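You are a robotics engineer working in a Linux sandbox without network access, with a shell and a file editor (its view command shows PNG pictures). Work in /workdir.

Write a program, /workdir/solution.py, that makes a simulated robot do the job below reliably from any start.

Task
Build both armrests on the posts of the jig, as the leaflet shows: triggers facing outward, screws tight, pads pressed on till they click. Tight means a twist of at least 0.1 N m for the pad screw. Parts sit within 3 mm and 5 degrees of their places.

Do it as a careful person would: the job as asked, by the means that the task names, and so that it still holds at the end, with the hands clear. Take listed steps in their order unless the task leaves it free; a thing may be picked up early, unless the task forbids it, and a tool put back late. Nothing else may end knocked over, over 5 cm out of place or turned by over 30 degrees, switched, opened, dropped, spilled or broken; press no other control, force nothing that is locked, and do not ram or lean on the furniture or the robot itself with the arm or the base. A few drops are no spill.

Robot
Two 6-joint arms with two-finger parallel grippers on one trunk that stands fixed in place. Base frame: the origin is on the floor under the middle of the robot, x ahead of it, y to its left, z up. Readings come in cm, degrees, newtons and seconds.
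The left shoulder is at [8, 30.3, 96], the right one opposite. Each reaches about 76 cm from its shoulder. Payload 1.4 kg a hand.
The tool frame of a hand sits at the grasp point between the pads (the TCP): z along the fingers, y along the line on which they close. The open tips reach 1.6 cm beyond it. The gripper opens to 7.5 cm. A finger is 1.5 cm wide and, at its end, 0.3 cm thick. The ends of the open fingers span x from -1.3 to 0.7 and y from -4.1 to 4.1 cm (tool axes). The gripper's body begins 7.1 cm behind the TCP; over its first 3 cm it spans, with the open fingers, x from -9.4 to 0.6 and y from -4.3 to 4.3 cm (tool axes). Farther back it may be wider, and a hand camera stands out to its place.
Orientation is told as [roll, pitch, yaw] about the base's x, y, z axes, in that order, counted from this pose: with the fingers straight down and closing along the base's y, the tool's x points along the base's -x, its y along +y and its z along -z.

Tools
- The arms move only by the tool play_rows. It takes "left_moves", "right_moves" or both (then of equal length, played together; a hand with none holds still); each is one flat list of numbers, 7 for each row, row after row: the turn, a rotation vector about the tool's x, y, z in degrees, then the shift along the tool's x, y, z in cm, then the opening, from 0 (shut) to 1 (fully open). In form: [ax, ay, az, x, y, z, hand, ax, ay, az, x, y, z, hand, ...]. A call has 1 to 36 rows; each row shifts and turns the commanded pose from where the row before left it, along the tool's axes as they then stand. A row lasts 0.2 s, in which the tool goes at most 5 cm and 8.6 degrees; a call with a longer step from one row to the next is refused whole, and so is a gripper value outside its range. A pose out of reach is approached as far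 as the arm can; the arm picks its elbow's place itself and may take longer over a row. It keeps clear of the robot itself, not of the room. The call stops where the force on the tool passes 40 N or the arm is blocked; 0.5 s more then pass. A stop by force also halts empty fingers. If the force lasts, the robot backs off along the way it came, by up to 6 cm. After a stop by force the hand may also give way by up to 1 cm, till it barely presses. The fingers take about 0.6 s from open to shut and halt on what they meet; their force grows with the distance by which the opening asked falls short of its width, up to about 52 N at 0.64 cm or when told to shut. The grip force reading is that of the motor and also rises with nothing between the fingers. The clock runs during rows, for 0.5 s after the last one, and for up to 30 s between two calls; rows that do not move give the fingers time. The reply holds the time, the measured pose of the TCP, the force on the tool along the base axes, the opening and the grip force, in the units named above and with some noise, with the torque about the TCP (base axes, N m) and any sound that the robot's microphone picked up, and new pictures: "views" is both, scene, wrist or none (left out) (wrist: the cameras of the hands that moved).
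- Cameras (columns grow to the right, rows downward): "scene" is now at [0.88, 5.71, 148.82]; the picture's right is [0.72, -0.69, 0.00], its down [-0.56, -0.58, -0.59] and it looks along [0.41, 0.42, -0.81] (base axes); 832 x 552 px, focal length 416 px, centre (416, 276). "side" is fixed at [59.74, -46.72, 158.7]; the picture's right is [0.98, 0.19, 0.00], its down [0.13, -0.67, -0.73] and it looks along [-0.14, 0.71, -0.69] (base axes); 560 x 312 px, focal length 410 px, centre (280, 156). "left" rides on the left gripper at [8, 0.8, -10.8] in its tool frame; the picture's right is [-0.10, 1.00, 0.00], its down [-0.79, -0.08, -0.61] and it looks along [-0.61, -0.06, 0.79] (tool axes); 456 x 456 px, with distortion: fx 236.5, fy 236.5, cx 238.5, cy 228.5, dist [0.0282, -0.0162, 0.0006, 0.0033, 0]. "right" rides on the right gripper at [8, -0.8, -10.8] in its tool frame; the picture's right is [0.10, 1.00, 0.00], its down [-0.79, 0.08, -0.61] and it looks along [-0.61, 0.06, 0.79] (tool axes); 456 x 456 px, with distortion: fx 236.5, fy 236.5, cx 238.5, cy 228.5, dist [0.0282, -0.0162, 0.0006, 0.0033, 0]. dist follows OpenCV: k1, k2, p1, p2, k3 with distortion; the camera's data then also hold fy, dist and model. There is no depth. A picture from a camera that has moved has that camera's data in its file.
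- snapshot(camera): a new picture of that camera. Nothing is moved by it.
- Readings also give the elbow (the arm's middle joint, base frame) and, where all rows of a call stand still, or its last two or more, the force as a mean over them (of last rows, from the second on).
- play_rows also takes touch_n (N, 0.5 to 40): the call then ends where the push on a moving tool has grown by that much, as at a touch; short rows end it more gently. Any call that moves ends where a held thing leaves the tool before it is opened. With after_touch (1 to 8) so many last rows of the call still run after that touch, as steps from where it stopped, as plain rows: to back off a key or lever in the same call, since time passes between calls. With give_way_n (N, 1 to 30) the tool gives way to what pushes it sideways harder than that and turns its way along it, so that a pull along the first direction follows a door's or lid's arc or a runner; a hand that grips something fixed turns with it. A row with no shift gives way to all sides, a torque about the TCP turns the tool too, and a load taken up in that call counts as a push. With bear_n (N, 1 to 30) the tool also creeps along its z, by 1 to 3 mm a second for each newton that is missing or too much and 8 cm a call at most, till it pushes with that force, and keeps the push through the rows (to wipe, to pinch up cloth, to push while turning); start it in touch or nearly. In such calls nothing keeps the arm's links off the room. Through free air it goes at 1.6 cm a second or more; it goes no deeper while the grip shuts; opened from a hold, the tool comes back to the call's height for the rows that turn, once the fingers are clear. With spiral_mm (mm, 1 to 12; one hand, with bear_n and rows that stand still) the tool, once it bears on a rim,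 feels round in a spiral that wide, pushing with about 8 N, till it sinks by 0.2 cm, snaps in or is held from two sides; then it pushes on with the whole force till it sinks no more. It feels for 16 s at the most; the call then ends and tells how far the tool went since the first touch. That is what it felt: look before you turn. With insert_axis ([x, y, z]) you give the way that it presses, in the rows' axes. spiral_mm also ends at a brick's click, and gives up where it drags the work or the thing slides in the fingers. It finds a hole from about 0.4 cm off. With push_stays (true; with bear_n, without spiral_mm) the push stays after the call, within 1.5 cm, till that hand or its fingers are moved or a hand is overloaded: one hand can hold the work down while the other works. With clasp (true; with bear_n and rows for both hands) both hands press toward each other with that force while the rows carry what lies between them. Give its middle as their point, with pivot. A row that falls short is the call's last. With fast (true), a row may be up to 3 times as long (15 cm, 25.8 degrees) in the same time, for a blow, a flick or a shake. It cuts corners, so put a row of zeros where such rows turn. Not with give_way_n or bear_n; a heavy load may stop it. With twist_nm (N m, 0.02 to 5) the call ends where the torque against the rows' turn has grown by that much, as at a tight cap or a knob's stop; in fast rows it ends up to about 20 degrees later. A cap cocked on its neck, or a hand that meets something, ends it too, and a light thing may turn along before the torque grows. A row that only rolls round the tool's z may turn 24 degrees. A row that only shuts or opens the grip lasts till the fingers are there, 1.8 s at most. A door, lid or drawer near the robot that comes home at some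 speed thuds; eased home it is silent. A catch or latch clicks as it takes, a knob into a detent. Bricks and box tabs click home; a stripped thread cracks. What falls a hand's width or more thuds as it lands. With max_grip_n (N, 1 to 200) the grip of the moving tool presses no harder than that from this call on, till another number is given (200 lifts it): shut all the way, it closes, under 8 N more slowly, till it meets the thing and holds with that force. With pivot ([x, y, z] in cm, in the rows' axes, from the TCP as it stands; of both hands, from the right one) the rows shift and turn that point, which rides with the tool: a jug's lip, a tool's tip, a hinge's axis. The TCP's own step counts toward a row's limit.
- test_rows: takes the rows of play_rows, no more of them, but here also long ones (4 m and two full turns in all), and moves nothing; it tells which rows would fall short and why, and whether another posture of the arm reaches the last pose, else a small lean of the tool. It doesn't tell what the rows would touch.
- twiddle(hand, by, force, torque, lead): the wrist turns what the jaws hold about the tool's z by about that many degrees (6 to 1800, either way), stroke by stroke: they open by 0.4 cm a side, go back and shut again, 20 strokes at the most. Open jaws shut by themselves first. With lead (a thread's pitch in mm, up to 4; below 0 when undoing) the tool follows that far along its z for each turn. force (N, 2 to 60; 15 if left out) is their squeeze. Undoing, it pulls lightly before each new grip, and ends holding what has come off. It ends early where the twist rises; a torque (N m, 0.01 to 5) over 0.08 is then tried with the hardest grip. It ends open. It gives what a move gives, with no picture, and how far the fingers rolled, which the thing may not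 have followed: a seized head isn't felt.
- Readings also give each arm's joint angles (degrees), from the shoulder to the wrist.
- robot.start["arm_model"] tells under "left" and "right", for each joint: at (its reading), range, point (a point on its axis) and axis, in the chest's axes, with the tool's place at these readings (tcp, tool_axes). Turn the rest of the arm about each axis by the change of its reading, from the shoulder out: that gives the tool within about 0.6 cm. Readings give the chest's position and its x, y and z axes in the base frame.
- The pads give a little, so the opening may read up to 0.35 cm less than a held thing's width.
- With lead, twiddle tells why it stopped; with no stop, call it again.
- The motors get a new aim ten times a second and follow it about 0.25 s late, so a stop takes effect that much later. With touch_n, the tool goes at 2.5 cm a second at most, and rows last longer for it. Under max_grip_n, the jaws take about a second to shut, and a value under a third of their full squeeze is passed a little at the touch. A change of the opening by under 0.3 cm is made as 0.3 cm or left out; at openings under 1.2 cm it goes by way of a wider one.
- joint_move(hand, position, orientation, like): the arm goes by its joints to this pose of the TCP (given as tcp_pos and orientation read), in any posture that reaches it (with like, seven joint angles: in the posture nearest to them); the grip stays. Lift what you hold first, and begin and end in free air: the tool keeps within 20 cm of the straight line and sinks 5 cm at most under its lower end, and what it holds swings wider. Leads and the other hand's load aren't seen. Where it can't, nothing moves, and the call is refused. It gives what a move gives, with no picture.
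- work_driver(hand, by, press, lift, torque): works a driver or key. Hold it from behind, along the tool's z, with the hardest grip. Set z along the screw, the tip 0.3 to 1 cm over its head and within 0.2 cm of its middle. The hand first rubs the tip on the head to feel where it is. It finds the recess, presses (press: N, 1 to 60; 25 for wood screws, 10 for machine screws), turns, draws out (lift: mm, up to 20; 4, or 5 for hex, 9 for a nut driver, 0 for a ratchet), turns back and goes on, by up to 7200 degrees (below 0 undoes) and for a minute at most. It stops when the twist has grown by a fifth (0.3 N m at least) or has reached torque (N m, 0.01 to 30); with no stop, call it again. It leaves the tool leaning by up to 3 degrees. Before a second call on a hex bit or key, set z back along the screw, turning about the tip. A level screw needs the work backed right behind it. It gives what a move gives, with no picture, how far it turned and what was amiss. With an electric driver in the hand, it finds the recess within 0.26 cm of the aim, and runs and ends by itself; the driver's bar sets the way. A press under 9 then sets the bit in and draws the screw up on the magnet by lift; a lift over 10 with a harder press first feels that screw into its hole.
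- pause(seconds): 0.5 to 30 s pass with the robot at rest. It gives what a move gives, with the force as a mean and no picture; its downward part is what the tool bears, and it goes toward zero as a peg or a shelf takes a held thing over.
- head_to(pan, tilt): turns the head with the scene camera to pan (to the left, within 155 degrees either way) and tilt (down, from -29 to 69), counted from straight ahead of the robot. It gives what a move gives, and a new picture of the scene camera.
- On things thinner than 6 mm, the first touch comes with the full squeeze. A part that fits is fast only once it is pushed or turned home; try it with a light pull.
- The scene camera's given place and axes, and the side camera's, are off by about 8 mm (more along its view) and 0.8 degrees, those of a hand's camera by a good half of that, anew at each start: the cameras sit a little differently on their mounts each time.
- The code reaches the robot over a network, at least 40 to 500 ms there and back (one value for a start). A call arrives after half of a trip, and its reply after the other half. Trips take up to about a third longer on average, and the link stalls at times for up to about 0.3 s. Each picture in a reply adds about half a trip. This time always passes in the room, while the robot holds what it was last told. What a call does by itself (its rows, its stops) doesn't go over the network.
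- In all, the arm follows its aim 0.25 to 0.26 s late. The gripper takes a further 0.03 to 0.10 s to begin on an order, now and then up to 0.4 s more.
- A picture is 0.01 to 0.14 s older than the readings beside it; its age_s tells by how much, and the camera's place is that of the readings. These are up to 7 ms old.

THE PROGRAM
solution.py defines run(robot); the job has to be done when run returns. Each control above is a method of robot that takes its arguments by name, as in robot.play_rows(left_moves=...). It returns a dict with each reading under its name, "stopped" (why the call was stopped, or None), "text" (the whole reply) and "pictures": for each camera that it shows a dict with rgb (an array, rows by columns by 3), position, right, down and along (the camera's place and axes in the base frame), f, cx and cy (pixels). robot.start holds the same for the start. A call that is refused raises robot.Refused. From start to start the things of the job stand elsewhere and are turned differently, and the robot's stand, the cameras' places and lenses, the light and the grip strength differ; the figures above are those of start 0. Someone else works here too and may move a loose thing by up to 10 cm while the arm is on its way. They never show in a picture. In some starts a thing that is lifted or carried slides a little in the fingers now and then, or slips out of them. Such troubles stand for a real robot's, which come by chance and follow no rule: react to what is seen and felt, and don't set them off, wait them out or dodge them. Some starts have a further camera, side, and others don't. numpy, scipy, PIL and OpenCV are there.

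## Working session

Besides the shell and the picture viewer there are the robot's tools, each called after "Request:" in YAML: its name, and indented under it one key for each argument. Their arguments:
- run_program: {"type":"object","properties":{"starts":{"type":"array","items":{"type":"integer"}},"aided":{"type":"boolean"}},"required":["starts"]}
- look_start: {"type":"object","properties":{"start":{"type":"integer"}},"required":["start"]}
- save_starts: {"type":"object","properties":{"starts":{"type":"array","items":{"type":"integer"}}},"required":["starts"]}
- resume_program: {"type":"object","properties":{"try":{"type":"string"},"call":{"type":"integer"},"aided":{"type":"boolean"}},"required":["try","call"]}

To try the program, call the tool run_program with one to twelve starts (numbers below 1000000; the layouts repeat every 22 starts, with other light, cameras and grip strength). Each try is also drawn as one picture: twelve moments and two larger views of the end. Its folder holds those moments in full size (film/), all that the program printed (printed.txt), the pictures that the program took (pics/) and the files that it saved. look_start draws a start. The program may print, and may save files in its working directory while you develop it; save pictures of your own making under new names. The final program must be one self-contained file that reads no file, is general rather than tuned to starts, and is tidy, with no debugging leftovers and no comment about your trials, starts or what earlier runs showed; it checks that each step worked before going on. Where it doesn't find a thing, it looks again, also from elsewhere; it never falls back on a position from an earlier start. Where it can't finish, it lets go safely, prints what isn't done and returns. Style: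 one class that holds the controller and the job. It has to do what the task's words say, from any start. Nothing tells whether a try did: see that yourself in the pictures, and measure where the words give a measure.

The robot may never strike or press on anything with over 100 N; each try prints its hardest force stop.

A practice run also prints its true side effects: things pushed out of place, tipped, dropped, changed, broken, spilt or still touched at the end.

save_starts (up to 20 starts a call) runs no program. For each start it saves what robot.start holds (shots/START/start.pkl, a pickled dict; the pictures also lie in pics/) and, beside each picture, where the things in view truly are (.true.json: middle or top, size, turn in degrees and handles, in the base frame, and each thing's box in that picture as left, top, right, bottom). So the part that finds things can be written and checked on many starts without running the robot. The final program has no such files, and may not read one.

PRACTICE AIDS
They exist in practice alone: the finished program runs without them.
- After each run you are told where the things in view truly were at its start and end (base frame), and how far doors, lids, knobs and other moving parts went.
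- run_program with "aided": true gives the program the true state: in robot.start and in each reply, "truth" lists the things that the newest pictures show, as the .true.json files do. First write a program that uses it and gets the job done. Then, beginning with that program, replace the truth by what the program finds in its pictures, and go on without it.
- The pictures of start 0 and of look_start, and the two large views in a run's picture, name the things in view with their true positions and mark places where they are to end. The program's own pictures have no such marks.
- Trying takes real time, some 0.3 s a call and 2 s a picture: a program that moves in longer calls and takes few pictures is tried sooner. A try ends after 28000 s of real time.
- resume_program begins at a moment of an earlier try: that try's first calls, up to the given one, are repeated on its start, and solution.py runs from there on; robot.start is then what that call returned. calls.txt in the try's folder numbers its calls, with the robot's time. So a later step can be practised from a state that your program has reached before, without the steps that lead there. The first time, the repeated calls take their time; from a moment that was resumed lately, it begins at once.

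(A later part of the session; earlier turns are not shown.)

Request:
resume_program:
  try: "092_start129"
  call: 677
  aided: true

```text
start 129: the program ran to its end; ended at 3102 s after 433 calls; force stops 0; side effects: ar drivers power is still touched; picture: runs/097_start129/film.png
truly, at the start (base frame, cm): arm column middle [49.5, 39.4, 78.2], turned -4.0 degrees; height trigger middle [34.6, 22.5, 74.8], turned 14.0 degrees; trigger spring middle [48.1, -6.7, 74.9], turned 94.0 degrees; pad plate middle [61.2, 22.3, 74.5], turned -94.0 degrees; arm column middle [66.5, 2.7, 78.2], turned -164.0 degrees; height trigger middle [33.0, -0.1, 74.8], turned 43.0 degrees; trigger spring middle [53.7, -45.3, 74.9], turned 122.0 degrees; pad plate middle [48.3, -27.9, 74.5], turned -95.0 degrees; pad screw middle [42.8, 7.9, 74.4], turned 46.0 degrees; pad screw middle [57.1, -20.2, 74.4], turned -56.0 degrees; arm pad middle [64.6, 39.9, 75.4], turned 11.0 degrees; pad screw middle [36.8, -14.0, 74.4], turned -141.0 degrees; pad screw middle [38.6, 18.4, 74.4], turned 140.0 degrees; arm pad middle [49.7, -36.8, 75.4], turned 90.0 degrees; electric cross screwdriver middle [70.0, -18.8, 89.9], turned -90.0 degrees; way bar (green end pushed in: it drives in; red: o middle [69.5, -18.8, 84.8], slid to 0.5 (shut -0.5, open 0.5)
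truly, at the end (base frame, cm): arm column middle [55.6, 4.0, 81.7], turned 89.0 degrees; height trigger middle [55.6, 5.3, 85.1], turned 89.0 degrees; trigger spring middle [55.6, 4.0, 85.9], turned 47.0 degrees; pad plate middle [55.6, 4.1, 86.5], turned -91.0 degrees; arm column middle [55.6, -10.1, 81.7], turned -90.0 degrees; height trigger middle [55.5, -11.4, 85.1], turned -90.0 degrees; trigger spring middle [55.5, -10.1, 85.8], turned -131.0 degrees; pad plate middle [55.6, -10.1, 86.4], turned -90.0 degrees; pad screw middle [52.1, 4.0, 86.3], turned -80.0 degrees; pad screw middle [52.0, -10.1, 86.3], turned -156.0 degrees; arm pad middle [64.6, 39.9, 75.4], turned 11.0 degrees; pad screw middle [59.2, -10.0, 86.3], turned 176.0 degrees; pad screw middle [59.3, 3.9, 85.7], turned -23.0 degrees; arm pad middle [49.7, -36.8, 75.4], turned 90.0 degrees; electric cross screwdriver middle [59.2, 4.3, 101.6], turned -48.0 degrees; way bar (green end pushed in: it drives in; red: o middle [58.8, 3.9, 96.5], slid to 0.5 (shut -0.5, open 0.5)
truly, parts that move: way bar (green end pushed in: it drives in; red: o slides from -5 (shut) to 5 (open) mm: 5 at the start, 5 to 5 on the way, 5 at the end; electric cross screwdriver shaft turns from 0 (shut) to 360 (open) degrees: 0 at the start, -2405.1 to 0 on the way, -2405.1 at the end
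```

```bash
cd /workdir && cp final_v16.py solution.py; cat runs/097_start129/notes.txt | cut -c1-220 | head -170
```

```text
680 FOLLOW 0.89 0 0
680 SCREW 0.89 (np.float32(0.006), np.False_) left 0.97
680 RETRIEVE right 7.21 False [49 nan nan nan 119 -51]
685   settle [0.29 0.30 -0.65 0.28 -0.27 0.00] [30 40 77 28 66 -29]
686   settle [-0.12 -0.09 -0.03 -0.13 -0.13 -0.30] [30 41 76 27 66 -29]
687   settle [0.01 -0.00 0.07 0.12 -0.52 -0.31] [30 41 76 28 66 -29]
688 gripped [-0.04 -0.01 -0.04 0.54 -0.30 -0.06] 0.95 29.30
689 SLOW right [34 -5.97 95] [28 -7.49 83] [25 -16 86] [28 -22 78]
692   settle [0.31 0.26 -0.17 -0.10 0.22 0.08] [16 51 101 64 88 2.17]
693   settle [-0.10 -0.03 0.02 -0.45 0.87 0.57] [16 51 101 63 88 2.49]
694   probe 0.38 0.28 0 [0.00 -0.03] 1.40
696 RETRIEVED
697 TRUTH screw [([59.2, 4.0, 86.3], -175.0, 0, {})]
697   truth col(55.6 4.0 81.7 y90 t0) tri(55.6 5.3 85.1 y90 t0) spr(55.6 3.9 85.8 y59 t0) pla(55.5 3.9 86.4 y-90 t0) col(55.6 -10.1 81.7 y-90 t0) tri(55.5 -11.4 85.1 y-90 t0) spr(55.5 -10.1 85.8 y-131 t0) pla(55.6 -10.1 
697 CHECKPOINT setup t=2220 real=59
697   truth col(55.6 4.0 81.7 y90 t0) tri(55.6 5.3 85.1 y90 t0) spr(55.6 3.9 85.8 y59 t0) pla(55.5 3.9 86.4 y-90 t0) col(55.6 -10.1 81.7 y-90 t0) tri(55.5 -11.4 85.1 y-90 t0) spr(55.5 -10.1 85.8 y-131 t0) pla(55.6 -10.1 
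697 CHECKPOINT inventory t=2220 real=59
697   truth col(55.6 4.0 81.7 y90 t0) tri(55.6 5.3 85.1 y90 t0) spr(55.6 3.9 85.8 y59 t0) pla(55.5 3.9 86.4 y-90 t0) col(55.6 -10.1 81.7 y-90 t0) tri(55.5 -11.4 85.1 y-90 t0) spr(55.5 -10.1 85.8 y-131 t0) pla(55.6 -10.1 
697 CHECKPOINT retrieved t=2220 real=59
698 stock [27 -23] [('scr', 28, -23, 0.62)]
698 MOVE screw [28 -23] right 2.63 (1, 3.6) False [16 52 101 63 88 2.47] [30 41 78 25 66 -29]
699 pre-grasp [0.83 0.83] [0.06 -0.00 -0.00] [0.01 0.00 -0.01 -0.00 0.01 0.00]
699 votes 0.00
701   settle [0.70 0.25 -0.61 -0.17 0.04 0.02] [16 51 102 64 88 2.18]
702   settle [-0.06 -0.02 -0.00 -0.17 0.27 0.21] [16 52 101 63 88 2.38]
703 gripped [0.04 -0.00 0.04 0.20 0.30 -0.12] 0.95 32.00
704 SLOW right [28 -27 82] [34 -9.85 81] [46 -0.03 100] [52 3.88 89]
708 measured [22 0.77 8.00 0.62 75 0.49 30 0.63] [-0.14 0.03 0.02 -0.61 0.74 0.15] [0.05 -0.03 -0.11 0.16 -0.05 0.34] [0.05 -0.03 0.08 -0.04 -0.09 -0.29] [0.88 0.85 0.86 0.84 1.00 0.94 0.00 0.90]
708 FOLLOW 0.81 0 0
709   settle [-0.05 -0.16 -0.55 -0.10 0.38 0.32] [30 40 75 29 65 -29]
710   settle [-0.10 -0.10 -0.12 0.09 0.36 0.74] [30 40 76 28 66 -28]
711   settle [-0.09 0.02 -0.08 0.42 0.09 1.25] [30 40 76 28 66 -28]
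712   settle [0.05 -0.02 -0.01 0.38 -0.11 0.91] [30 40 76 28 66 -28]
714 measured [22 0.73 11 0.82 54 0.46 28 0.54] [-0.04 0.05 -0.01 0.41 1.19 0.19] [0.13 -0.05 -0.30 -0.17 -0.48 0.08] [-0.05 -0.02 -0.00 -0.01 0.09 -0.04] [0.87 0.54 0.94 0.90 1.00 0.88 0.00 0.86]
714 FOLLOW 0.76 0 0
714 hover [-0.24 0.10 1.89] [1.12 0.34 -0.77]
714   settle [0.16 0.13 -0.08 -0.08 -1.17 0.77] [30 40 76 28 66 -28]
715   settle [-0.00 -0.09 -0.22 -0.41 0.01 -0.60] [30 40 76 27 65 -30]
716   settle [-0.01 -0.02 -0.18 -0.19 0.10 -0.68] [30 40 76 28 65 -30]
718 measured [22 0.77 10 0.80 53 0.38 29 0.55] [-0.08 0.05 -0.01 -0.07 1.64 0.25] [0.01 -0.06 -0.05 -0.00 -0.26 0.03] [0.02 0.00 0.02 0.02 0.02 0.08] [0.88 0.00 0.91 0.88 1.00 0.85 0.00 0.93]
718 FOLLOW 0.75 0 0
718 hover [-0.14 -0.12 2.04] [-0.50 0.08 0.75]
719   probe 1.20 0.36 0 [0.33 -0.06] 1.23
720   probe 1.20 0.37 0 [0.19 -0.61] 1.40
720 probed [0.13 -0.15 1.67] [-0.16 0.04]
722 measured [20 0.75 10 0.80 48 0.23 26 0.38] [-0.05 0.02 -0.04 0.45 2.04 0.10] [0.04 -0.03 -0.04 -0.18 -0.28 -0.11] [0.10 0.03 0.01 0.05 -0.26 0.07] [0.86 0.00 0.84 0.88 1.00 0.87 0.00 0.83]
722 FOLLOW 0.43 0.88 [0.14 -0.19 0.03 -0.19 0.12 -2.23]
723 rubbed [0.28 -0.14] [0.31 -0.02 1.27]
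725 measured [16 0.81 10 0.40 48 0.65 25 0.04] [-0.09 0.03 -0.01 0.35 -0.15 0.14] [-0.01 -0.10 0.07 -0.15 0.14 -0.50] [-0.00 -0.05 -0.03 -0.12 0.00 0.01] [0.86 0.00 0.87 0.87 1.00 0.91 0.00 0.89]
725 FOLLOW 0.65 0.92 [0.08 -0.08 -0.01 -0.19 -0.00 -1.84]
726 rubbed [0.49 -0.20] [0.40 -0.07 1.25]
728 measured [16 0.81 10 0.50 47 0.62 24 0.25] [-0.08 0.03 0.00 0.65 0.20 0.14] [-0.11 -0.01 0.07 0.14 0.20 -0.06] [0.01 -0.02 -0.00 -0.06 -0.03 -0.01] [0.87 0.00 0.87 0.89 1.00 0.93 0.00 0.89]
728 FOLLOW 0.73 0 0
729 rubbed [0.62 -0.21] [0.66 -0.23 1.36]
731   settle [-0.01 -0.18 -0.01 -2.40 0.07 -2.19] [30 41 76 26 64 -30]
732   settle [0.15 0.09 0.38 -0.26 -0.15 -0.71] [31 41 76 27 66 -29]
733   settle [0.15 0.08 0.09 -0.31 -0.27 -0.52] [31 41 75 28 67 -29]
734   settle [-0.01 0.00 -0.01 -0.48 0.16 -0.45] [31 41 75 28 67 -29]
736 measured [19 0.89 11 0.73 46 0.22 25 0.64] [0.06 0.05 -0.02 0.12 -0.79 0.20] [0.12 0.19 -0.06 -0.08 -0.03 0.19] [-0.07 -0.03 -0.03 -0.06 0.17 -0.10] [0.87 0.00 0.87 0.89 1.00 0.89 0.00 0.93]
736 FOLLOW 0.68 0.89 [0.03 0.07 0.00 0.07 0.00 -1.13]
736 hover [0.56 -0.15 1.74] [-0.34 -1.49 0.53]
736   settle [0.07 -0.09 0.07 -1.27 0.85 -0.53] [31 41 75 28 67 -29]
737   settle [-0.08 -0.11 0.39 -0.13 0.18 0.70] [31 42 73 29 68 -28]
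738   settle [0.02 0.00 -0.04 0.23 0.09 0.47] [31 42 72 31 68 -28]
740 measured [22 0.91 6.00 0.67 47 0.40 25 0.64] [-0.14 0.04 0.08 0.13 1.45 0.20] [-0.01 0.04 0.05 -0.15 0.13 -0.07] [0.01 0.02 0.01 0.07 -0.02 0.06] [0.87 0.00 0.88 0.86 1.00 0.89 0.00 0.86]
740 FOLLOW 0.84 0 0
740 hover [0.26 -0.09 1.90] [-0.17 2.45 -0.29]
740   settle [0.16 0.23 -0.09 2.35 -0.71 0.29] [31 42 72 31 68 -28]
741   settle [0.12 -0.17 -0.39 0.30 -0.16 -0.85] [31 41 73 29 66 -28]
742   settle [0.02 -0.07 -0.12 0.07 -0.09 -1.04] [31 41 74 28 66 -29]
743   settle [0.07 0.04 0.12 0.37 -0.31 -0.87] [31 41 74 28 66 -29]
746 measured [22 0.86 6.00 0.67 45 0.42 24 0.33] [-0.18 0.03 0.02 0.03 1.59 0.22] [-0.06 -0.09 -0.00 -0.02 -0.13 -0.11] [0.00 0.02 -0.01 0.04 -0.00 -0.00] [0.87 0.00 0.86 0.88 1.00 0.89 0.00 0.89]
746 FOLLOW 0.88 0 0
746 hover [0.50 -0.30 1.75] [0.03 0.32 0.77]
746   settle [-0.07 -0.03 0.06 0.29 -0.13 -0.77] [31 41 74 28 66 -29]
747   settle [-0.08 0.06 0.11 0.55 -0.16 -0.61] [31 41 74 28 66 -29]
748   settle [0.04 -0.01 0.07 0.34 -0.40 -0.85] [31 41 74 28 66 -29]
750 measured [21 0.86 11 0.64 45 0.27 24 0.50] [-0.01 0.04 -0.05 -0.24 -0.15 0.30] [0.06 0.03 0.00 0.13 -0.03 -0.03] [-0.02 -0.02 -0.01 -0.06 0.02 -0.02] [0.88 0.00 0.88 0.87 1.00 0.90 0.00 0.89]
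750 FOLLOW 0.89 0 0
750 hover [0.65 -0.23 1.65] [-0.02 -1.30 0.88]
751   probe 0.81 0.08 0 [0.10 -0.08] 1.06
752   probe 0.81 0.12 0 [0.05 -0.23] 1.32
753   probe 0.81 0.12 0 [-0.42 -0.43] 1.40
754   probe 0.81 0.21 0 [-0.75 -0.56] 1.40
754 probed [1.15 -0.65 1.43] [0.42 -0.15]
756 measured [22 0.82 6.00 0.67 46 0.67 24 0.17] [-0.24 0.03 -0.01 0.03 2.04 0.16] [-0.11 -0.08 -0.06 -0.09 -0.15 -0.03] [0.04 0.02 0.01 0.05 -0.09 0.06] [0.86 0.00 0.89 0.86 0.00 0.88 0.00 0.93]
756 FOLLOW 0.88 0 0
757 rubbed [0.59 -0.14] [0.85 -0.28 1.56]
759 measured [22 0.86 7.00 0.43 47 0.68 25 0.08] [-0.12 0.03 0.00 0.34 1.26 0.20] [0.01 -0.11 -0.07 -0.06 -0.10 0.12] [0.00 -0.01 -0.00 -0.00 -0.01 0.02] [0.86 0.00 0.88 0.87 1.00 0.89 0.00 0.86]
759 FOLLOW 0.81 0 0
760 rubbed [0.61 -0.14] [0.79 -0.27 1.61]
762 measured [19 0.74 11 0.64 46 0.57 25 0.08] [0.04 0.05 -0.02 0.45 0.96 0.17] [-0.00 -0.02 0.03 0.15 0.03 0.11] [0.00 -0.02 -0.00 -0.05 -0.01 -0.02] [0.85 0.00 0.84 0.87 1.00 0.89 0.00 0.86]
762 FOLLOW 0.83 0 0
763 rubbed [0.59 -0.15] [0.85 -0.21 1.62]
769 measured [22 0.86 5.00 0.80 46 0.59 0.00 0.00] [-0.15 0.03 0.01 -0.05 1.34 0.19] [0.03 0.08 0.17 -0.08 0.18 -0.01] [0.16 -0.02 0.05 -0.10 -0.22 -0.25] [0.88 0.00 0.90 0.89 0.00 0.92 0.00 0.70]
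769 FOLLOW 0.89 0 0
769   settle [-0.08 -0.13 0.15 -0.27 -0.63 -0.56] [31 41 74 28 65 -29]
770   settle [-0.13 -0.10 0.17 -0.02 -0.07 -1.34] [31 41 74 28 65 -30]
771   settle [0.03 -0.01 0.21 0.23 -0.39 -1.58] [31 41 74 28 65 -30]
773 measured [18 0.94 6.00 0.83 46 0.54 0.00 0.00] [0.02 0.02 -0.09 0.28 -0.54 0.11] [-0.03 0.01 0.03 0.13 0.05 0.01] [-0.01 -0.01 -0.02 0.04 -0.05 -0.05] [0.89 0.00 0.83 0.92 0.00 0.92 0.00 0.73]
773 FOLLOW 0.90 0 0
773 hover [0.65 -0.16 1.51] [0.57 -1.50 1.57]
773   settle [-0.05 -0.25 0.30 -1.60 -0.00 -1.57] [31 41 74 28 65 -30]
774   settle [0.03 0.29 0.38 0.04 -0.42 -0.73] [31 41 74 30 66 -30]
775   settle [-0.03 0.02 0.13 -0.60 0.02 -1.47] [31 41 73 30 66 -30]
777 measured [22 0.82 6.00 0.67 45 0.20 0.00 0.00] [-0.08 0.02 -0.06 0.53 -0.04 0.08] [-0.09 0.07 0.06 0.34 0.62 0.68] [0.03 -0.00 -0.00 0.05 -0.10 0.03] [0.88 0.00 0.84 0.89 0.00 0.78 0.00 0.89]
777 FOLLOW 0.72 0 0
777 hover [0.39 -0.12 1.67] [0.49 0.15 0.49]
778   probe 0.83 0.46 0 [-0.27 -0.20] 1.35
778 probed [0.56 -0.15 1.21] [0.37 -0.06]
780 measured [16 0.75 4.00 1.00 44 0.52 0.00 0.00] [-0.18 0.03 -0.08 1.05 2.66 0.17] [0.08 -0.00 -0.09 -0.29 -0.25 -0.27] [-0.07 -0.01 0.01 -0.08 0.18 -0.06] [0.90 0.00 0.91 0.90 0.00 0.93 0.00 0.73]
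780 FOLLOW 0.71 0.94 [-0.06 0.09 -0.00 0.27 0.12 0.72]
781 rubbed [0.00 0.00] [0.18 0.09 1.21]
783 measured [16 0.69 4.00 0.50 44 0.59 0.00 0.00] [-0.16 0.01 -0.09 -0.05 1.46 0.09] [0.02 -0.01 -0.01 -0.13 -0.12 -0.23] [-0.00 0.01 0.01 0.06 -0.00 0.01] [0.90 0.00 0.87 0.91 0.00 0.93 0.00 0.73]
783 FOLLOW 0.91 0 0
784 rubbed [0.00 0.00] [0.19 0.02 1.17]
786 measured [14 0.64 5.00 0.80 44 0.55 0.00 0.00] [-0.02 0.04 -0.11 1.44 0.58 0.17] [-0.07 0.01 0.04 -0.08 -0.07 0.07] [0.01 -0.01 -0.01 -0.05 -0.04 -0.02] [0.90 0.00 0.87 0.93 0.00 0.95 0.00 0.73]
786 FOLLOW 0.75 0 0
787 rubbed [0.00 0.00] [0.15 0.00 1.19]
790   settle [0.05 0.20 -0.07 0.62 -1.78 -0.92] [31 41 73 30 67 -30]
791   settle [-0.00 -0.12 -0.24 0.26 -0.61 -2.75] [31 41 73 30 66 -32]
792   settle [0.01 0.01 -0.04 0.63 -0.62 -2.72] [31 41 74 30 66 -32]
794 measured [21 0.67 7.00 0.71 46 0.48 0.00 0.00] [0.05 0.07 -0.08 -0.27 -0.17 0.34] [0.08 -0.00 0.02 0.05 0.06 0.06] [-0.01 -0.00 -0.00 0.02 0.01 0.03] [0.90 0.00 0.90 0.88 0.00 0.90 0.00 0.87]
794 FOLLOW 0.78 0 0
794 hover [0.41 -0.14 1.78] [-1.99 0.17 2.49]
794   settle [-0.03 -0.09 0.03 0.84 1.83 -2.48] [31 41 74 30 66 -32]
795   settle [0.04 -0.05 -0.04 0.59 0.40 0.06] [31 41 74 30 67 -29]
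796   settle [-0.09 -0.03 -0.13 0.55 0.22 1.11] [31 41 73 30 67 -28]
797   settle [0.07 0.04 0.01 0.73 -0.21 1.12] [31 41 73 30 67 -28]
800 measured [20 0.70 6.00 0.50 48 0.54 0.00 0.00] [0.04 0.03 -0.01 0.09 -0.68 0.14] [0.01 0.03 0.01 0.07 0.08 0.03] [0.00 0.00 -0.00 -0.01 -0.01 -0.00] [0.91 0.00 0.86 0.90 0.00 0.91 0.00 0.80]
800 FOLLOW 0.76 0 0
800 hover [0.26 -0.12 1.92] [0.29 0.07 -1.30]
800   settle [0.01 0.07 -0.11 -0.03 -0.30 1.30] [31 41 73 30 67 -28]
801   settle [0.10 -0.00 -0.05 -0.16 -0.17 0.53] [31 41 74 30 67 -29]
802   settle [-0.01 0.06 -0.15 0.03 0.11 0.62] [31 41 73 30 67 -29]
803   settle [-0.07 -0.08 -0.23 -0.32 0.35 0.39] [31 41 73 30 67 -29]
806 measured [22 0.91 5.00 0.60 48 0.58 0.00 0.00] [-0.18 0.04 0.02 -0.07 1.55 0.19] [-0.02 -0.01 -0.04 0.07 0.02 0.15] [-0.01 0.01 0.01 0.00 0.00 0.01] [0.91 0.00 0.82 0.89 0.00 0.93 0.00 0.83]
806 FOLLOW 0.76 0 0
806 hover [0.05 0.02 2.03] [-0.08 2.22 -0.61]
806   settle [0.16 0.28 -0.22 2.11 -0.70 0.60] [31 41 73 30 67 -29]
807   settle [0.08 -0.16 -0.02 0.44 -0.21 -0.78] [31 41 75 28 65 -29]
808   settle [0.10 0.01 0.06 0.88 -0.52 -0.21] [31 41 74 28 66 -29]
809   settle [-0.18 0.04 -0.01 0.84 0.13 -0.22] [31 41 74 28 66 -29]
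812 measured [22 0.82 5.00 0.80 45 0.51 0.00 0.00] [-0.17 0.03 0.02 0.86 0.56 0.14] [0.03 0.04 0.08 -0.01 -0.14 -0.21] [0.01 -0.02 -0.02 -0.04 -0.00 -0.01] [0.89 0.00 0.80 0.88 0.00 0.92 0.00 0.80]
812 FOLLOW 0.73 0 0
812 hover [0.41 -0.06 1.62] [0.98 -0.30 0.37]
813   probe 0.78 0.12 0 [-0.29 -0.38] 1.40
814   probe 0.78 0.15 0 [-0.41 -0.49] 1.40
814 probed [0.71 -0.21 1.47] [0.26 -0.03]
816 measured [22 0.91 5.00 0.60 46 0.57 0.00 0.00] [-0.15 0.03 0.02 0.05 0.98 0.17] [-0.08 -0.07 -0.12 -0.02 -0.17 -0.21] [0.00 0.01 0.01 0.04 -0.00 0.02] [0.89 0.00 0.89 0.90 0.00 0.93 0.00 0.77]
816 FOLLOW 0.79 0 0
817 rubbed [0.46 -0.09] [0.74 -0.16 1.61]
819 measured [22 0.86 5.00 0.60 46 0.52 0.00 0.00] [-0.13 0.05 0.04 0.23 1.83 0.28] [0.07 -0.12 -0.04 0.02 -0.04 -0.07] [0.02 0.01 -0.00 0.00 -0.05 0.00] [0.89 0.00 0.83 0.89 0.00 0.93 0.00 0.77]
819 FOLLOW 0.77 0 0
820 rubbed [0.46 -0.08] [0.34 0.12 1.31]
822 measured [16 0.69 5.00 0.80 45 0.49 0.00 0.00] [-0.05 0.04 -0.01 1.23 0.73 0.17] [0.00 -0.02 -0.03 0.05 0.11 0.05] [0.01 -0.00 -0.00 0.01 -0.01 0.01] [0.89 0.00 0.86 0.91 0.00 0.94 0.00 0.73]
822 FOLLOW 0.84 0 0
823 rubbed [0.49 -0.04] [0.60 -0.10 1.35]
826   settle [0.02 -0.07 -0.45 -1.61 -1.18 -1.19] [31 41 75 28 64 -29]
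827   settle [-0.04 0.18 0.07 0.22 -0.40 -1.11] [31 41 75 28 66 -30]
828   settle [0.16 0.02 0.06 -0.17 -0.55 -2.02] [31 41 75 28 65 -31]
829   settle [-0.13 0.01 0.02 -0.18 0.09 -1.66] [31 41 75 28 66 -30]
832 measured [22 0.82 5.00 0.60 45 0.38 0.00 0.00] [-0.14 0.05 0.02 0.02 1.77 0.25] [-0.05 0.24 0.11 -0.38 -0.05 -0.27] [0.01 -0.00 0.00 0.06 -0.02 0.05] [0.89 0.00 0.84 0.85 0.00 0.92 0.00 0.93]
832 FOLLOW 0.58 0.93 [0.11 -0.05 -0.00 -0.05 0.02 -1.46]
832 hover [0.54 0.23 1.71] [-0.83 0.87 2.68]
832   settle [0.30 -0.14 0.10 1.11 0.49 -2.68] [31 41 75 28 65 -31]
833   settle [0.10 -0.14 -0.07 0.25 0.04 -1.57] [31 41 75 27 65 -29]
834   settle [0.02 0.12 0.04 0.56 -0.37 -0.61] [31 41 75 27 66 -29]
835   settle [0.01 0.03 0.01 0.35 -0.15 -0.98] [31 41 75 27 65 -29]
837 measured [22 0.86 5.00 0.60 48 0.46 0.00 0.00] [-0.15 0.04 0.03 -0.27 1.74 0.21] [0.03 -0.10 -0.03 0.03 0.02 0.06] [-0.02 -0.01 -0.01 -0.00 0.05 -0.01] [0.90 0.00 0.85 0.87 0.00 0.91 0.00 0.97]
```

```bash
cd /workdir && cat runs/097_start129/notes.txt | cut -c1-200 | tail -n +170 | grep -v "settle\|measured\|   probe" | head -220
```

```text
837 FOLLOW 0.92 0 0
837 hover [0.27 -0.19 1.81] [-0.22 0.33 0.82]
841 FOLLOW 0.94 0 0
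841 hover [0.67 -0.14 1.89] [0.61 -1.87 1.04]
847 FOLLOW 0.86 0 0
847 hover [0.20 0.10 1.72] [0.13 0.35 0.78]
848 probed [0.28 0.08 1.32] [0.36 -0.00]
850 FOLLOW 0.90 0 0
851 rubbed [0.07 0.00] [0.12 0.07 1.27]
853 FOLLOW 0.85 0 0
854 rubbed [0.70 -0.05] [0.63 -0.00 1.25]
856 FOLLOW 0.80 0 0
857 rubbed [0.83 -0.08] [0.84 -0.15 1.33]
862 FOLLOW 0.63 0.88 [0.07 -0.04 0.00 0.02 0.01 -1.22]
868 FOLLOW 0.86 0 0
868 hover [0.55 -0.23 2.09] [1.10 -1.15 1.33]
871 FOLLOW 0.85 0 0
871 hover [0.63 -0.09 1.74] [-0.72 -0.15 1.14]
872 probed [0.66 -0.02 1.22] [0.51 -0.01]
874 FOLLOW 0.89 0 0
875 rubbed [0.67 -0.06] [0.53 0.15 1.24]
877 FOLLOW 0.74 0 0
878 rubbed [0.56 -0.22] [0.52 -0.02 1.33]
880 FOLLOW 0.74 0 0
881 rubbed [0.61 -0.15] [0.51 0.00 1.43]
888 FOLLOW 0.72 0.87 [-0.02 -0.11 0.03 0.14 0.00 0.68]
888 hover [0.37 0.04 1.42] [2.19 -1.17 -0.69]
894 FOLLOW 0.79 0 0
894 hover [0.71 -0.76 1.87] [-3.23 -1.70 -1.22]
900 FOLLOW 0.83 0 0
900 hover [0.24 -0.10 2.02] [1.54 2.37 -2.00]
904 FOLLOW 0.76 0 0
904 hover [0.45 -0.33 2.02] [-0.75 0.98 0.01]
907 probed [0.83 -0.77 1.67] [0.48 -0.23]
909 FOLLOW 0.80 0 0
910 rubbed [0.68 -0.46] [0.97 -0.66 1.71]
912 FOLLOW 0.78 0 0
913 rubbed [0.69 -0.47] [0.95 -0.65 1.65]
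915 FOLLOW 0.79 0 0
916 rubbed [0.70 -0.47] [1.03 -0.67 1.71]
924 FOLLOW 0.79 0 0
924 hover [0.54 -0.16 1.89] [0.99 2.98 1.13]
929 FOLLOW 0.81 0 0
929 hover [0.82 -0.42 1.95] [-0.52 -3.03 2.94]
935 FOLLOW 0.83 0 0
935 hover [0.62 -0.11 1.64] [0.88 -1.01 0.38]
940 FOLLOW 0.69 0.84 [-0.02 -0.05 -0.02 0.09 -0.01 1.04]
940 hover [0.46 -0.12 1.71] [-0.81 0.49 -0.47]
941 probed [0.59 -0.18 1.30] [0.57 -0.21]
943 FOLLOW 0.87 0 0
944 rubbed [0.06 0.08] [0.13 0.22 1.12]
946 FOLLOW 0.47 0.91 [-0.13 0.26 -0.01 0.04 -0.15 0.77]
947 rubbed [0.06 0.08] [0.09 0.10 1.23]
949 FOLLOW 0.77 0 0
950 rubbed [0.34 0.11] [0.47 0.26 1.28]
954 FOLLOW 0.71 0.90 [0.06 0.06 -0.02 -0.06 0.03 -0.98]
960 FOLLOW 0.86 0 0
960 hover [0.35 -0.16 1.60] [0.37 -1.94 2.47]
966 FOLLOW 0.83 0 0
966 hover [0.39 -0.18 1.88] [-1.19 -0.46 1.67]
970 FOLLOW 0.83 0 0
970 hover [0.22 0.01 1.50] [0.35 -2.55 -0.40]
974 FOLLOW 0.84 0 0
974 hover [0.29 -0.05 1.94] [0.56 0.16 -1.98]
976 probed [0.47 -0.08 1.38] [0.25 0.01]
978 FOLLOW 0.82 0 0
979 rubbed [0.46 -0.08] [0.43 0.18 1.29]
981 FOLLOW 0.76 0 0
982 rubbed [0.40 -0.06] [0.48 0.15 1.23]
984 FOLLOW 0.76 0 0
985 rubbed [-0.10 -0.02] [0.15 0.18 1.28]
990 FOLLOW 0.47 0.84 [-0.04 0.04 0.02 -0.13 -0.18 3.27]
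990 hover [0.32 -0.17 1.85] [-1.32 1.29 -2.32]
996 FOLLOW 0.85 0 0
996 hover [0.51 -0.28 1.90] [0.09 -0.12 -1.36]
1002 FOLLOW 0.84 0 0
1002 hover [0.54 -0.16 1.63] [1.21 -1.28 -0.94]
1008 FOLLOW 0.79 0 0
1008 hover [0.49 -0.07 1.76] [-1.09 2.43 0.47]
1009 probed [0.58 -0.02 1.17] [0.39 -0.06]
1011 FOLLOW 0.71 0.87 [0.02 -0.01 -0.02 -0.21 0.07 -1.22]
1012 rubbed [0.10 -0.06] [0.16 0.12 1.09]
1014 FOLLOW 0.86 0 0
1015 rubbed [0.45 -0.05] [0.50 0.22 1.32]
1017 FOLLOW 0.87 0 0
1018 rubbed [0.10 -0.06] [0.30 0.12 1.17]
1026 FOLLOW 0.86 0 0
1026 hover [0.44 0.09 1.78] [1.28 -1.44 1.10]
1032 FOLLOW 0.86 0 0
1032 hover [0.15 0.02 1.75] [-0.50 -0.31 1.82]
1033 probed [0.25 0.02 1.38] [0.16 0.15]
1035 FOLLOW 0.85 0 0
1036 rubbed [0.35 0.13] [0.33 0.23 1.17]
1038 FOLLOW 0.85 0 0
1039 rubbed [-0.03 0.12] [-0.06 -0.00 0.73]
1039 unrelaxed [-0.06 -0.00 0.73] 0.50
1040 down [-0.18 -0.01 0.73]
1043 FOLLOW 0.35 0.88 [0.02 -0.05 0.04 -0.41 0.04 4.55]
1043 CROOKED [-0.33 -0.34 0.90] [-0.30 0.15 0.94]
1045 PUT
1046 TRUTH screw [([52.0, 4.0, 86.3], -79.0, 0, {}), ([59.2, 4.0, 86.3], -175.0, 0, {})]
1046   truth col(55.6 4.0 81.7 y90 t0) tri(55.6 5.3 85.1 y89 t0) spr(55.6 4.0 85.8 y48 t0) pla(55.5 4.1 86.4 y-90 t0) col(55.6 -10.1 81.7 y-90 t0) tri(55.5 -11.4 85.1 y-90 t0) pla(55.6 -10.1 86.4 y-90
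1046 CHECKPOINT crooked t=2956 real=1326
1048 FOLLOW 0.94 0 0
1048 SCREW 0.94 (np.float32(0.011), np.False_) right 0.95
1048   truth col(55.6 4.0 81.7 y90 t0) tri(55.6 5.3 85.1 y89 t0) spr(55.6 4.0 85.8 y48 t0) pla(55.5 4.1 86.4 y-90 t0) col(55.6 -10.1 81.7 y-90 t0) tri(55.5 -11.4 85.1 y-90 t0) pla(55.6 -10.1 86.4 y-90
1048 CHECKPOINT 1048 t=2968 real=1334
1049 driver 3.18 [154 0.89 225 0.95] [0.10 -0.03 0.01 -0.05 0.04 0.43] [0.05 0.00 0.03 -0.17 -0.22 0.26]
1054 gripped [-0.08 -0.01 -0.07 0.09 0.06 0.00] 4.18
1056   drawn 1 [0.08 -0.04 1.11 -0.05 -0.23 0.04] [-3.8, -1.1, -4.3]
1057   drawn 2 [0.15 -0.08 2.74 -0.08 -0.36 -0.06] [-4.0, -1.1, -5.5]
1059   drawn 3 [0.14 -0.05 3.51 -0.04 -0.30 -0.00] [-2.2, -0.7, -3.4]
1060   drawn 4 [0.18 -0.03 4.71 -0.09 -0.55 -0.06] [-4.9, -2.3, -4.7]
1061   drawn 5 [0.17 -0.00 5.65 -0.10 -0.57 0.09] [-3.2, -1.6, -4.5]
1063   drawn 6 [0.18 -0.05 6.43 -0.11 -0.35 -0.18] [2.7, 0.2, -1.8]
1064   drawn 7 [0.54 0.02 8.19 0.10 -1.34 -0.20] [-1.0, 0.5, -3.4]
1065   drawn 8 [0.46 0.09 9.04 0.18 -1.11 -0.02] [-3.3, -1.5, -4.7]
1065 SLOW right [57 2.69 105] [58 4.04 102] [59 3.97 101]
1076 hover [-0.12 -0.11 1.16] [-0.02 -0.39 -0.18]
1082 hover [-0.03 -0.19 1.69] [-0.20 -0.39 0.58]
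1088 hover [0.01 -0.36 1.43] [-0.07 -0.71 0.41]
1094 hover [0.04 -0.03 1.55] [0.07 -0.32 0.76]
1098 bit [0.04 0.04 0.63]
1101   run 11.00 [0.08 0.40 -0.15] 0.02 [0.8, -0.4, 4.0]
1103   run 11.00 [0.10 0.34 -0.47] 0.03 [2.2, 0.9, 5.1]
1105   run 11.00 [0.06 0.37 -0.76] -0.01 [2.7, 1.1, 6.3]
1107 !! stopped None ['heard: click']
1107   run 11.00 [0.14 0.46 -0.81] 0.46 [3.3, 1.7, 7.7]
1110 HALTED
1110 END t=3102 real=1500 cpu=101
```

```bash
cd /workdir && grep -n "def scrub" -A32 src/c_motion.py; grep -n "def probe" -A32 src/c_motion.py; grep -n "^SEARCH" -A2 src/*.py; sed -n 95,160p src/b1_shapes.py
```

```text
379:    def scrub(self, arm, point, centre, radius):
380-        """Rub a point of the tool lightly round a place, with the shoulder and the wrist alone, so that it drops into any hole there."""
381-        q, used, count = self.joints(arm), [1, 3, 4], np.arange(25)
382-        places = apply(forward(arm, q + NUDGES), point)
383-        spiral = radius * np.minimum(count / 16, 6 - count / 4) * np.exp(0.25j * np.pi * count)
384-        spots = np.c_[centre[0] + spiral.real, centre[1] + spiral.imag, np.full(len(count), places[0, 2] - 0.1)]
385-        path = np.tile(q, (len(count), 1))
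386-        path[:, used] += np.linalg.solve((places[1:] - places[0])[used].T / NUDGES.max(), (spots - places[0]).T).T
387-        self.drive(arm, path, learn=0, shake=False, push=(point, [0, 0, -1.2]))
388-
389-    def sweep(self, arm, tool, point, way):
390-        """From a tool pose, take a point of the tool along a way over the table, lower whenever it rides up, and lift it off."""
391-        sink = 1.1
392-        for share in np.linspace(0, 1, int(2 + norm(way) / 1.2)):
393-            self.line(arm, shift(*share * way - [0, 0, sink]) @ tool, step=0.4, learn=0)
394-            sink = np.clip(sink + 0.8 * apply(self.tool(arm) - tool, point)[2], sink, 2.5)
395-            self.note('swept', apply(self.tool(arm), point), apply(self.tool(arm) - tool, point)[2], sink)
396-        self.line(arm, shift(*way - 0.5 * unit(way) + [0, 0, 3.5]) @ tool, learn=0)
397-
398-    def relax(self, arm):
399-        """Shake the wrist about where it stands, so that it no longer strains against what the hand touches."""
400-        arm.load = np.zeros(6)
401-        self.play(arm, [arm.read + (-1) ** k * size * np.array([0, 0, 0, 1.2, 1.2, 0]) for k, size in enumerate([1, 1] + TREMOR)])
402-
403-    def hoist(self, arm, point, height):
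404-        for _ in range(5):
405-            if height > 0.12:
406-                height += self.dip(arm, point, -height)
407-                self.learn(arm)
408-
409-    def jaws(self, arm, opening, force=200, **options):
410-        """Open or shut the fingers with the joints at rest."""
411-        arm.opening = float(np.clip(opening, 0, FULL_OPENING))
362:    def probe(self, arm, point, depth, clear):
363-        """Lower a point of the tool by depth, or till it rests on something and the wrist yields. The first part of the way is clear."""
364-        sunk, extra, stalls, wrist = 0, 0, 0, arm.read[3:5]
365-        for _ in range(7):
366-            way = self.dip(arm, point, depth - sunk + extra)
367-            sunk, stalls = sunk + way, stalls + (way < 0.06)
368-            yielded = abs(arm.read[3:5] - wrist).max()
369-            self.note('  probe', depth, sunk, extra, arm.read[3:5] - wrist, arm.friction[1])
370-            if yielded > (0.22 if sunk > clear else 0.5):
371-                return
372-            if extra == 0 and not clear < sunk < depth:
373-                self.learn(arm, 0.8 * (stalls < 3))
374-            else:
375-                extra += 0.2
376-            if sunk > depth - 0.1 or extra > 0.9:
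377-                return
378-
379-    def scrub(self, arm, point, centre, radius):
380-        """Rub a point of the tool lightly round a place, with the shoulder and the wrist alone, so that it drops into any hole there."""
381-        q, used, count = self.joints(arm), [1, 3, 4], np.arange(25)
382-        places = apply(forward(arm, q + NUDGES), point)
383-        spiral = radius * np.minimum(count / 16, 6 - count / 4) * np.exp(0.25j * np.pi * count)
384-        spots = np.c_[centre[0] + spiral.real, centre[1] + spiral.imag, np.full(len(count), places[0, 2] - 0.1)]
385-        path = np.tile(q, (len(count), 1))
386-        path[:, used] += np.linalg.solve((places[1:] - places[0])[used].T / NUDGES.max(), (spots - places[0]).T).T
387-        self.drive(arm, path, learn=0, shake=False, push=(point, [0, 0, -1.2]))
388-
389-    def sweep(self, arm, tool, point, way):
390-        """From a tool pose, take a point of the tool along a way over the table, lower whenever it rides up, and lift it off."""
391-        sink = 1.1
392-        for share in np.linspace(0, 1, int(2 + norm(way) / 1.2)):
393-            self.line(arm, shift(*share * way - [0, 0, sink]) @ tool, step=0.4, learn=0)
394-            sink = np.clip(sink + 0.8 * apply(self.tool(arm) - tool, point)[2], sink, 2.5)
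src/b1_shapes.py:26:SEARCH = [(0, 0)] * 4 + [(r * np.cos(a), r * np.sin(a)) for r, a in zip(0.04 * np.sqrt(np.arange(3, 13)), 2.4 * np.arange(10))]
src/b1_shapes.py-27-NEARBY = [(0.3 * k ** 0.5 * np.cos(2.4 * k), 0.3 * k ** 0.5 * np.sin(2.4 * k)) for k in range(36)]
src/b1_shapes.py-28-# How far a part may have swung (degrees) and slid down (cm) in the fingers, the likeliest first.
    entry, mouth, stand: heights over its seat at which it can first touch, meets its hole, and comes to rest
    aim, turn: how truly it has to be held there (cm, degrees)
    rubs: the radii within which it is rubbed about if it misses its hole
    play: how far beside its place it may be seen once it is let go
    weight, squeeze: in newtons
    distance: from how far a hand's camera sees it best
    steep: the sine of the angle from above at which its seat should be watched"""
    mouth = mouth or entry
    return Record(**locals())


PARTS = {
    'column': facts(2, [0, 0, 5], [[0, 0, 0], [0, 0, 3]], 6.0, aim=0.07, weight=0.8, squeeze=200, distance=25),
    'trigger': facts(2, [0, 0, 0.7], [[-1.35, 0, 0], [-2.4, 0, 0], [0.5, 0, 0]], 1.62, aim=0.045, turn=0.8),
    'spring': facts(2, [0, 0, 0.9], [[0, 0, 0], [0, 0, 0.5]], 1.03, turn=5, rubs=(0.25, 0.35), squeeze=20),
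    'plate': facts(2, [0, 0, 0.3], [[0, 0, 0.2], [0, 3.6, 0.2], [0, -3.6, 0.2]], 0.77, turn=0.5, weight=0.6, squeeze=40, distance=22),
    'screw': facts(4, [0, 0, -0.4], [[0, 0, -1.4], [0, 0, -0.8]], 1.4, 1.17, 0.68, turn=5, rubs=(0.33, 0.4, 0.5), play=0.5, distance=18, steep=0.65),
    'pad': facts(2, [0, 0, 1.3], [[0, 0, 0], [0, 7, 0], [0, -7, 0]], 1.1, aim=0.04, turn=0.3, play=0.55, weight=1.0, squeeze=40, distance=28),
    'driver': facts(1, [0, 0, 15], [[0, 0, 0], [0, 0, 4]], 6.5, 6.1, aim=0.1, turn=3, weight=4.0, squeeze=200, distance=26),
    'bit': facts(0, [0, 0, 15], [[0, 0, 0], [0, 0, 4]], 0.93, stand=0.62, aim=0.06, turn=5, steep=0.5),
    'holder': facts(0, [0, 0, 7], [[0, 0, 7]], 0),
}

# Height of each part's seat over the foot of the column (of a column: over the table), and the turns in which it fits there.
SEATS = {'column': (3.5, [0]), 'trigger': (6.85, [0]), 'spring': (7.35, range(0, 360, 30)), 'plate': (8.4, [0, 180]),
         'screw': (8.6, range(0, 360, 10)), 'bit': (8.79, range(0, 360, 10)), 'pad': (0, [0, 180])}


def holes(post):
    """The places of the far and the near screw along the top of a post's column."""
    return -3.6 * post.side, 3.6 * post.side


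def grasp(pose, width, cost=0.0, release=0.0, twists=(), approach=None):
    """A tool pose in the frame of a part.

    width: what the fingers meet
    release: how far over its seat they let go of the part
    twists: turns about the upright, in degrees, with which the fingers may also close; the part then turns into line
    approach: the tool's pose at the pick, if the part is to be let go in another"""
    approach, opening, squeeze = pose if approach is None else approach, width + 0.9, None
    return Record(**locals())


def screw_grasp(heading, tilt):
    """The fingers take a screw near the top of its head, so that they stay clear of the plate when it stands in its hole."""
    head = apply(SCREW_LYING, [0, 0, 0.34])[0]
    return inv(SCREW_LYING) @ pinch(head + 0.1 * np.cos(np.radians(heading)) * np.sin(np.radians(tilt)), 0, 0.06, heading, tilt)


TILTS, STEEP_TILTS, ACROSS, ALL_ROUND = np.arange(-32, 51, 4.0), np.arange(-30, 66, 5.0), (90, -90), range(-180, 180, 15)

# Grasps with which a part can be put into its seat.
GRASPS = {
    'column': [grasp(pinch(0, y, 6.3, h, t), 3.8, 0.2 * (y * h > 0)) for y in (-2, 2) for h in ACROSS for t in TILTS],
    'trigger': [grasp(pinch(0, 0, 0.6, h, t), 4.9, release=1.15) for h in ACROSS for t in TILTS],
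    'spring': [grasp(pinch(0, 0, 1.1, h, t), 1.2, release=0.4) for h in ALL_ROUND[::2] for t in TILTS[::2]],
    'plate': [grasp(pinch(0, y, 0.2, h, t), 4.0, 0.3 * abs(y)) for y in (-2, 0, 2) for h in ACROSS for t in TILTS],
    'screw': [grasp(screw_grasp(h, t), 0.95, release=0.78) for h in (0, 180) for t in np.arange(-48, 43, 3.0)],
    'pad': [grasp(pinch(0, y, 0.8, h, t), 5.4, 0.3 * abs(y)) for y in (-3, 0, 3) for h in ACROSS for t in TILTS],
    'driver': [grasp(pinch(0, 0, 11.7, 0, t), 4.2) for t in np.arange(56, 89, 2.0)],
}

# Grasps that only bring a part from an awkward place or pose to a better one on the table.
ROUGH_GRASPS = {
    'column': [grasp(pinch(0, y, 6.3, h, t), 3.8, 0.1 * abs(y), twists=(0, -15, 15, -30, 30, -40, 40))
```

```bash
cd /workdir && cat > t121.py <<'E'
import glob,re
import numpy as np
# statistics of screw insertions in aided dev runs
rows=[]
for f in sorted(glob.glob('runs/0[89]*_start*/notes.txt')):
    run=f.split('/')[1]
    if int(run[:3])<84: continue
    cur=None
    for l in open(f):
        w=l.split()
        if len(w)<2: continue
        if w[1]=='MOVE':
            cur=dict(run=run,n=int(w[0]),probes=0,rubs=0,foll=0,seat=re.search(r'\((-?1), (-?3.6)\)',l)) if w[2]=='screw' else None
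            if cur and cur['seat']: cur['seat']=cur['seat'].groups();cur['arm']='left' if ' left ' in l else 'right';rows.append(cur)
            else: cur=None
        elif cur:
            if w[1]=='probed': cur['probes']+=1
            if w[1]=='rubbed': cur['rubs']+=1
            if w[1]=='FOLLOW' and '[' in l: cur['foll']+=1
            if w[1] in('down','TROUBLE'): cur['end']=w[1];cur['calls']=int(w[0])-cur['n'];cur=None
print(len(rows))
import collections
print(collections.Counter(r['probes'] for r in rows))
print(collections.Counter(r['rubs'] for r in rows))
for r in rows:
    if r['probes']>1 or r.get('end')!='down': print(r)
E
python3 t121.py
```

```text
140
Counter({1: 133, 2: 2, 0: 2, 10: 1, 3: 1, 11: 1})
Counter({0: 92, 1: 33, 2: 8, 3: 2, 29: 1, 4: 1, 5: 1, 9: 1, 32: 1})
{'run': '090_start108', 'n': 517, 'probes': 10, 'rubs': 29, 'foll': 0, 'seat': ('1', '3.6'), 'arm': 'right', 'end': 'down', 'calls': 208}
{'run': '090_start109', 'n': 569, 'probes': 2, 'rubs': 4, 'foll': 0, 'seat': ('1', '3.6'), 'arm': 'left', 'end': 'down', 'calls': 61}
{'run': '091_start123', 'n': 410, 'probes': 2, 'rubs': 5, 'foll': 14, 'seat': ('1', '-3.6'), 'arm': 'left', 'end': 'down', 'calls': 71}
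{'run': '091_start123', 'n': 586, 'probes': 0, 'rubs': 0, 'foll': 0, 'seat': ('1', '3.6'), 'arm': 'left', 'end': 'TROUBLE', 'calls': 16}
{'run': '091_start125', 'n': 597, 'probes': 0, 'rubs': 0, 'foll': 0, 'seat': ('1', '-3.6'), 'arm': 'left', 'end': 'TROUBLE', 'calls': 1}
{'run': '091_start125', 'n': 654, 'probes': 3, 'rubs': 9, 'foll': 4, 'seat': ('-1', '-3.6'), 'arm': 'right', 'end': 'down', 'calls': 84}
{'run': '092_start132', 'n': 598, 'probes': 1, 'rubs': 0, 'foll': 0, 'seat': ('1', '3.6'), 'arm': 'left', 'end': 'TROUBLE', 'calls': 26}
{'run': '097_start129', 'n': 698, 'probes': 11, 'rubs': 32, 'foll': 12, 'seat': ('1', '3.6'), 'arm': 'right', 'end': 'down', 'calls': 342}
```

```bash
cd /workdir && cat > t122.py <<'E'
import glob,re,collections
import numpy as np
rows=[]
for f in sorted(glob.glob('runs/0[89]*_start*/notes.txt')):
    run=f.split('/')[1]
    if int(run[:3])<84: continue
    cur=None
    for l in open(f):
        w=l.split()
        if len(w)<2: continue
        if w[1]=='MOVE':
            cur=dict(run=run,n=int(w[0]),probes=0,rubs=0,foll=0,seat=re.search(r'\((-?1), (-?3.6)\)',l),seq=[]) if w[2]=='screw' else None
            if cur and cur['seat']:
                cur['seat']=cur['seat'].groups();cur['arm']='left' if ' left ' in l else 'right';rows.append(cur);cur['q']=re.findall(r'\[([^\]]*)\]',l)[-1]
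            else: cur=None
        elif cur:
            if w[1]=='probed': cur['probes']+=1;cur['seq'].append('P'+re.findall(r'\[([^\]]*)\]',l)[0])
            if w[1]=='rubbed': cur['rubs']+=1;cur['seq'].append('R'+'>'.join(re.findall(r'\[([^\]]*)\]',l)))
            if w[1]=='FOLLOW' and '[' in l: cur['foll']+=1
            if w[1] in('down','TROUBLE'): cur['end']=w[1];cur['calls']=int(w[0])-cur['n'];cur=None
by=collections.defaultdict(list)
for r in rows: by[r['seat'],r['arm']].append(r['rubs'])
for k,v in sorted(by.items()): print(k,len(v),sorted(v)[::-1][:14])
for r in rows:
    if r['rubs']>=2: print(r['run'],r['seat'],r['arm'],r['q'],' | '.join(r['seq'][:12]))
E
python3 t122.py; grep -n "" runs/096_start202/calls.txt | sed -n 1,3p
```

```text
(('-1', '-3.6'), 'left') 14 [2, 2, 2, 1, 1, 0, 0, 0, 0, 0, 0, 0, 0, 0]
(('-1', '-3.6'), 'right') 20 [9, 1, 1, 1, 1, 1, 0, 0, 0, 0, 0, 0, 0, 0]
(('-1', '3.6'), 'left') 14 [2, 1, 1, 0, 0, 0, 0, 0, 0, 0, 0, 0, 0, 0]
(('-1', '3.6'), 'right') 20 [2, 1, 1, 1, 1, 1, 0, 0, 0, 0, 0, 0, 0, 0]
(('1', '-3.6'), 'left') 31 [5, 1, 1, 1, 1, 1, 1, 1, 1, 0, 0, 0, 0, 0]
(('1', '-3.6'), 'right') 4 [2, 1, 0, 0]
(('1', '3.6'), 'left') 25 [4, 3, 3, 2, 2, 1, 1, 1, 1, 1, 1, 0, 0, 0]
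(('1', '3.6'), 'right') 12 [32, 29, 1, 1, 1, 1, 0, 0, 0, 0, 0, 0]
090_start106 ('1', '3.6') left -39 17 125 27 28 -77 P0.07 -0.11 1.43 | R0.13 -0.04>0.14 -0.07 1.47 | R0.12 -0.02>0.28 0.08 1.21 | R0.00 0.00>0.21 -0.03 0.73
090_start108 ('1', '3.6') right 37 35 93 12 119 30 P-0.02 0.01 1.48 | R-0.05 0.02>-0.03 0.14 1.39 | R-0.05 -0.01>-0.00 0.14 1.53 | R-0.06 0.04>-0.09 0.17 1.49 | P0.06 -0.11 1.42 | R-0.07 -0.00>-0.10 0.12 1.43 | R-0.12 0.02>-0.19 0.16 1.49 | R-0.05 0.04>-0.16 0.12 1.48 | P0.06 -0.08 1.45 | R-0.13 0.05>-0.05 0.06 1.42 | R-0.13 0.05>-0.02 -0.01 1.44 | R-0.11 0.07>-0.10 0.13 1.47
090_start109 ('1', '3.6') left 10 14 131 -18 99 7.00 P-0.12 0.18 1.26 | R0.00 0.00>-0.06 0.11 1.11 | R0.00 0.00>-0.02 0.06 1.18 | R0.00 0.00>-0.04 0.10 1.12 | P-0.04 0.18 1.02 | R0.00 0.00>-0.01 -0.01 0.78
090_start111 ('1', '3.6') left 25 34 94 9.87 72 -18 P0.24 -0.15 1.15 | R0.00 0.00>0.04 0.08 1.19 | R0.00 0.00>0.14 0.15 0.66
091_start119 ('1', '3.6') left 23 51 67 22 55 -33 P0.17 0.02 1.44 | R0.08 0.16>0.09 0.22 1.14 | R0.00 0.00>0.10 -0.03 0.67
091_start123 ('1', '-3.6') left 21 32 106 -13 108 13 P0.03 0.31 1.39 | R0.08 -0.11>0.16 0.33 1.19 | R0.00 0.00>0.07 0.21 1.17 | R0.00 0.00>-0.00 0.12 1.22 | P0.16 0.30 1.12 | R0.00 0.00>-0.02 0.09 1.05 | R0.00 0.00>-0.07 0.12 0.71
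091_start125 ('-1', '3.6') right 25 42 79 20 105 19 P0.03 -0.13 1.08 | R0.00 0.00>0.05 -0.09 0.91 | R0.00 0.00>-0.01 -0.12 0.94
091_start125 ('-1', '-3.6') right 29 29 100 13 108 22 P-0.14 0.07 1.34 | R-0.14 0.02>-0.17 -0.11 1.36 | R-0.18 -0.05>-0.16 -0.19 1.35 | R-0.20 -0.06>-0.29 -0.09 1.39 | P-0.18 0.02 1.10 | R0.00 0.00>-0.02 -0.05 1.03 | R0.00 0.00>-0.04 -0.02 1.12 | R0.00 0.00>0.08 -0.07 1.07 | P-0.03 -0.03 1.27 | R0.07 -0.18>-0.00 -0.08 1.08 | R0.00 0.00>-0.02 0.14 1.06 | R0.00 0.00>-0.05 0.25 0.91
092_start127 ('-1', '-3.6') left 36 47 74 14 73 -15 P-0.06 0.45 1.49 | R-0.51 0.19>-0.49 0.05 1.24 | R0.00 0.00>-0.11 -0.10 0.72
092_start130 ('1', '-3.6') right 30 44 78 13 107 16 P-0.07 -0.14 1.03 | R0.00 0.00>0.10 -0.08 1.12 | R0.00 0.00>0.07 -0.05 0.75
092_start132 ('-1', '-3.6') left 12 21 119 -3.31 125 31 P0.13 0.11 1.49 | R-0.33 -0.12>-0.57 -0.19 1.15 | R0.00 0.00>-0.00 -0.14 0.75
092_start137 ('1', '3.6') left 24 34 90 19 67 -28 P0.01 0.01 1.24 | R0.00 0.00>0.11 0.11 1.18 | R0.00 0.00>-0.03 -0.07 1.09 | R0.00 0.00>-0.10 -0.11 0.76
092_start137 ('-1', '-3.6') left 36 49 68 20 65 -24 P0.17 0.20 1.48 | R0.03 -0.10>-0.14 -0.40 1.19 | R0.00 0.00>-0.19 -0.11 1.00
092_start138 ('-1', '3.6') left 36 45 90 -15 124 18 P0.13 -0.23 1.57 | R0.02 -0.30>0.11 -0.38 0.99 | R0.00 0.00>0.01 -0.02 0.83
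097_start129 ('1', '3.6') right 30 41 78 25 66 -29 P0.13 -0.15 1.67 | R0.28 -0.14>0.31 -0.02 1.27 | R0.49 -0.20>0.40 -0.07 1.25 | R0.62 -0.21>0.66 -0.23 1.36 | P1.15 -0.65 1.43 | R0.59 -0.14>0.85 -0.28 1.56 | R0.61 -0.14>0.79 -0.27 1.61 | R0.59 -0.15>0.85 -0.21 1.62 | P0.56 -0.15 1.21 | R0.00 0.00>0.18 0.09 1.21 | R0.00 0.00>0.19 0.02 1.17 | R0.00 0.00>0.15 0.00 1.19
1:1 5.8 s play_rows
2:2 10.2 s play_rows
3:3 11.3 s head_to
```

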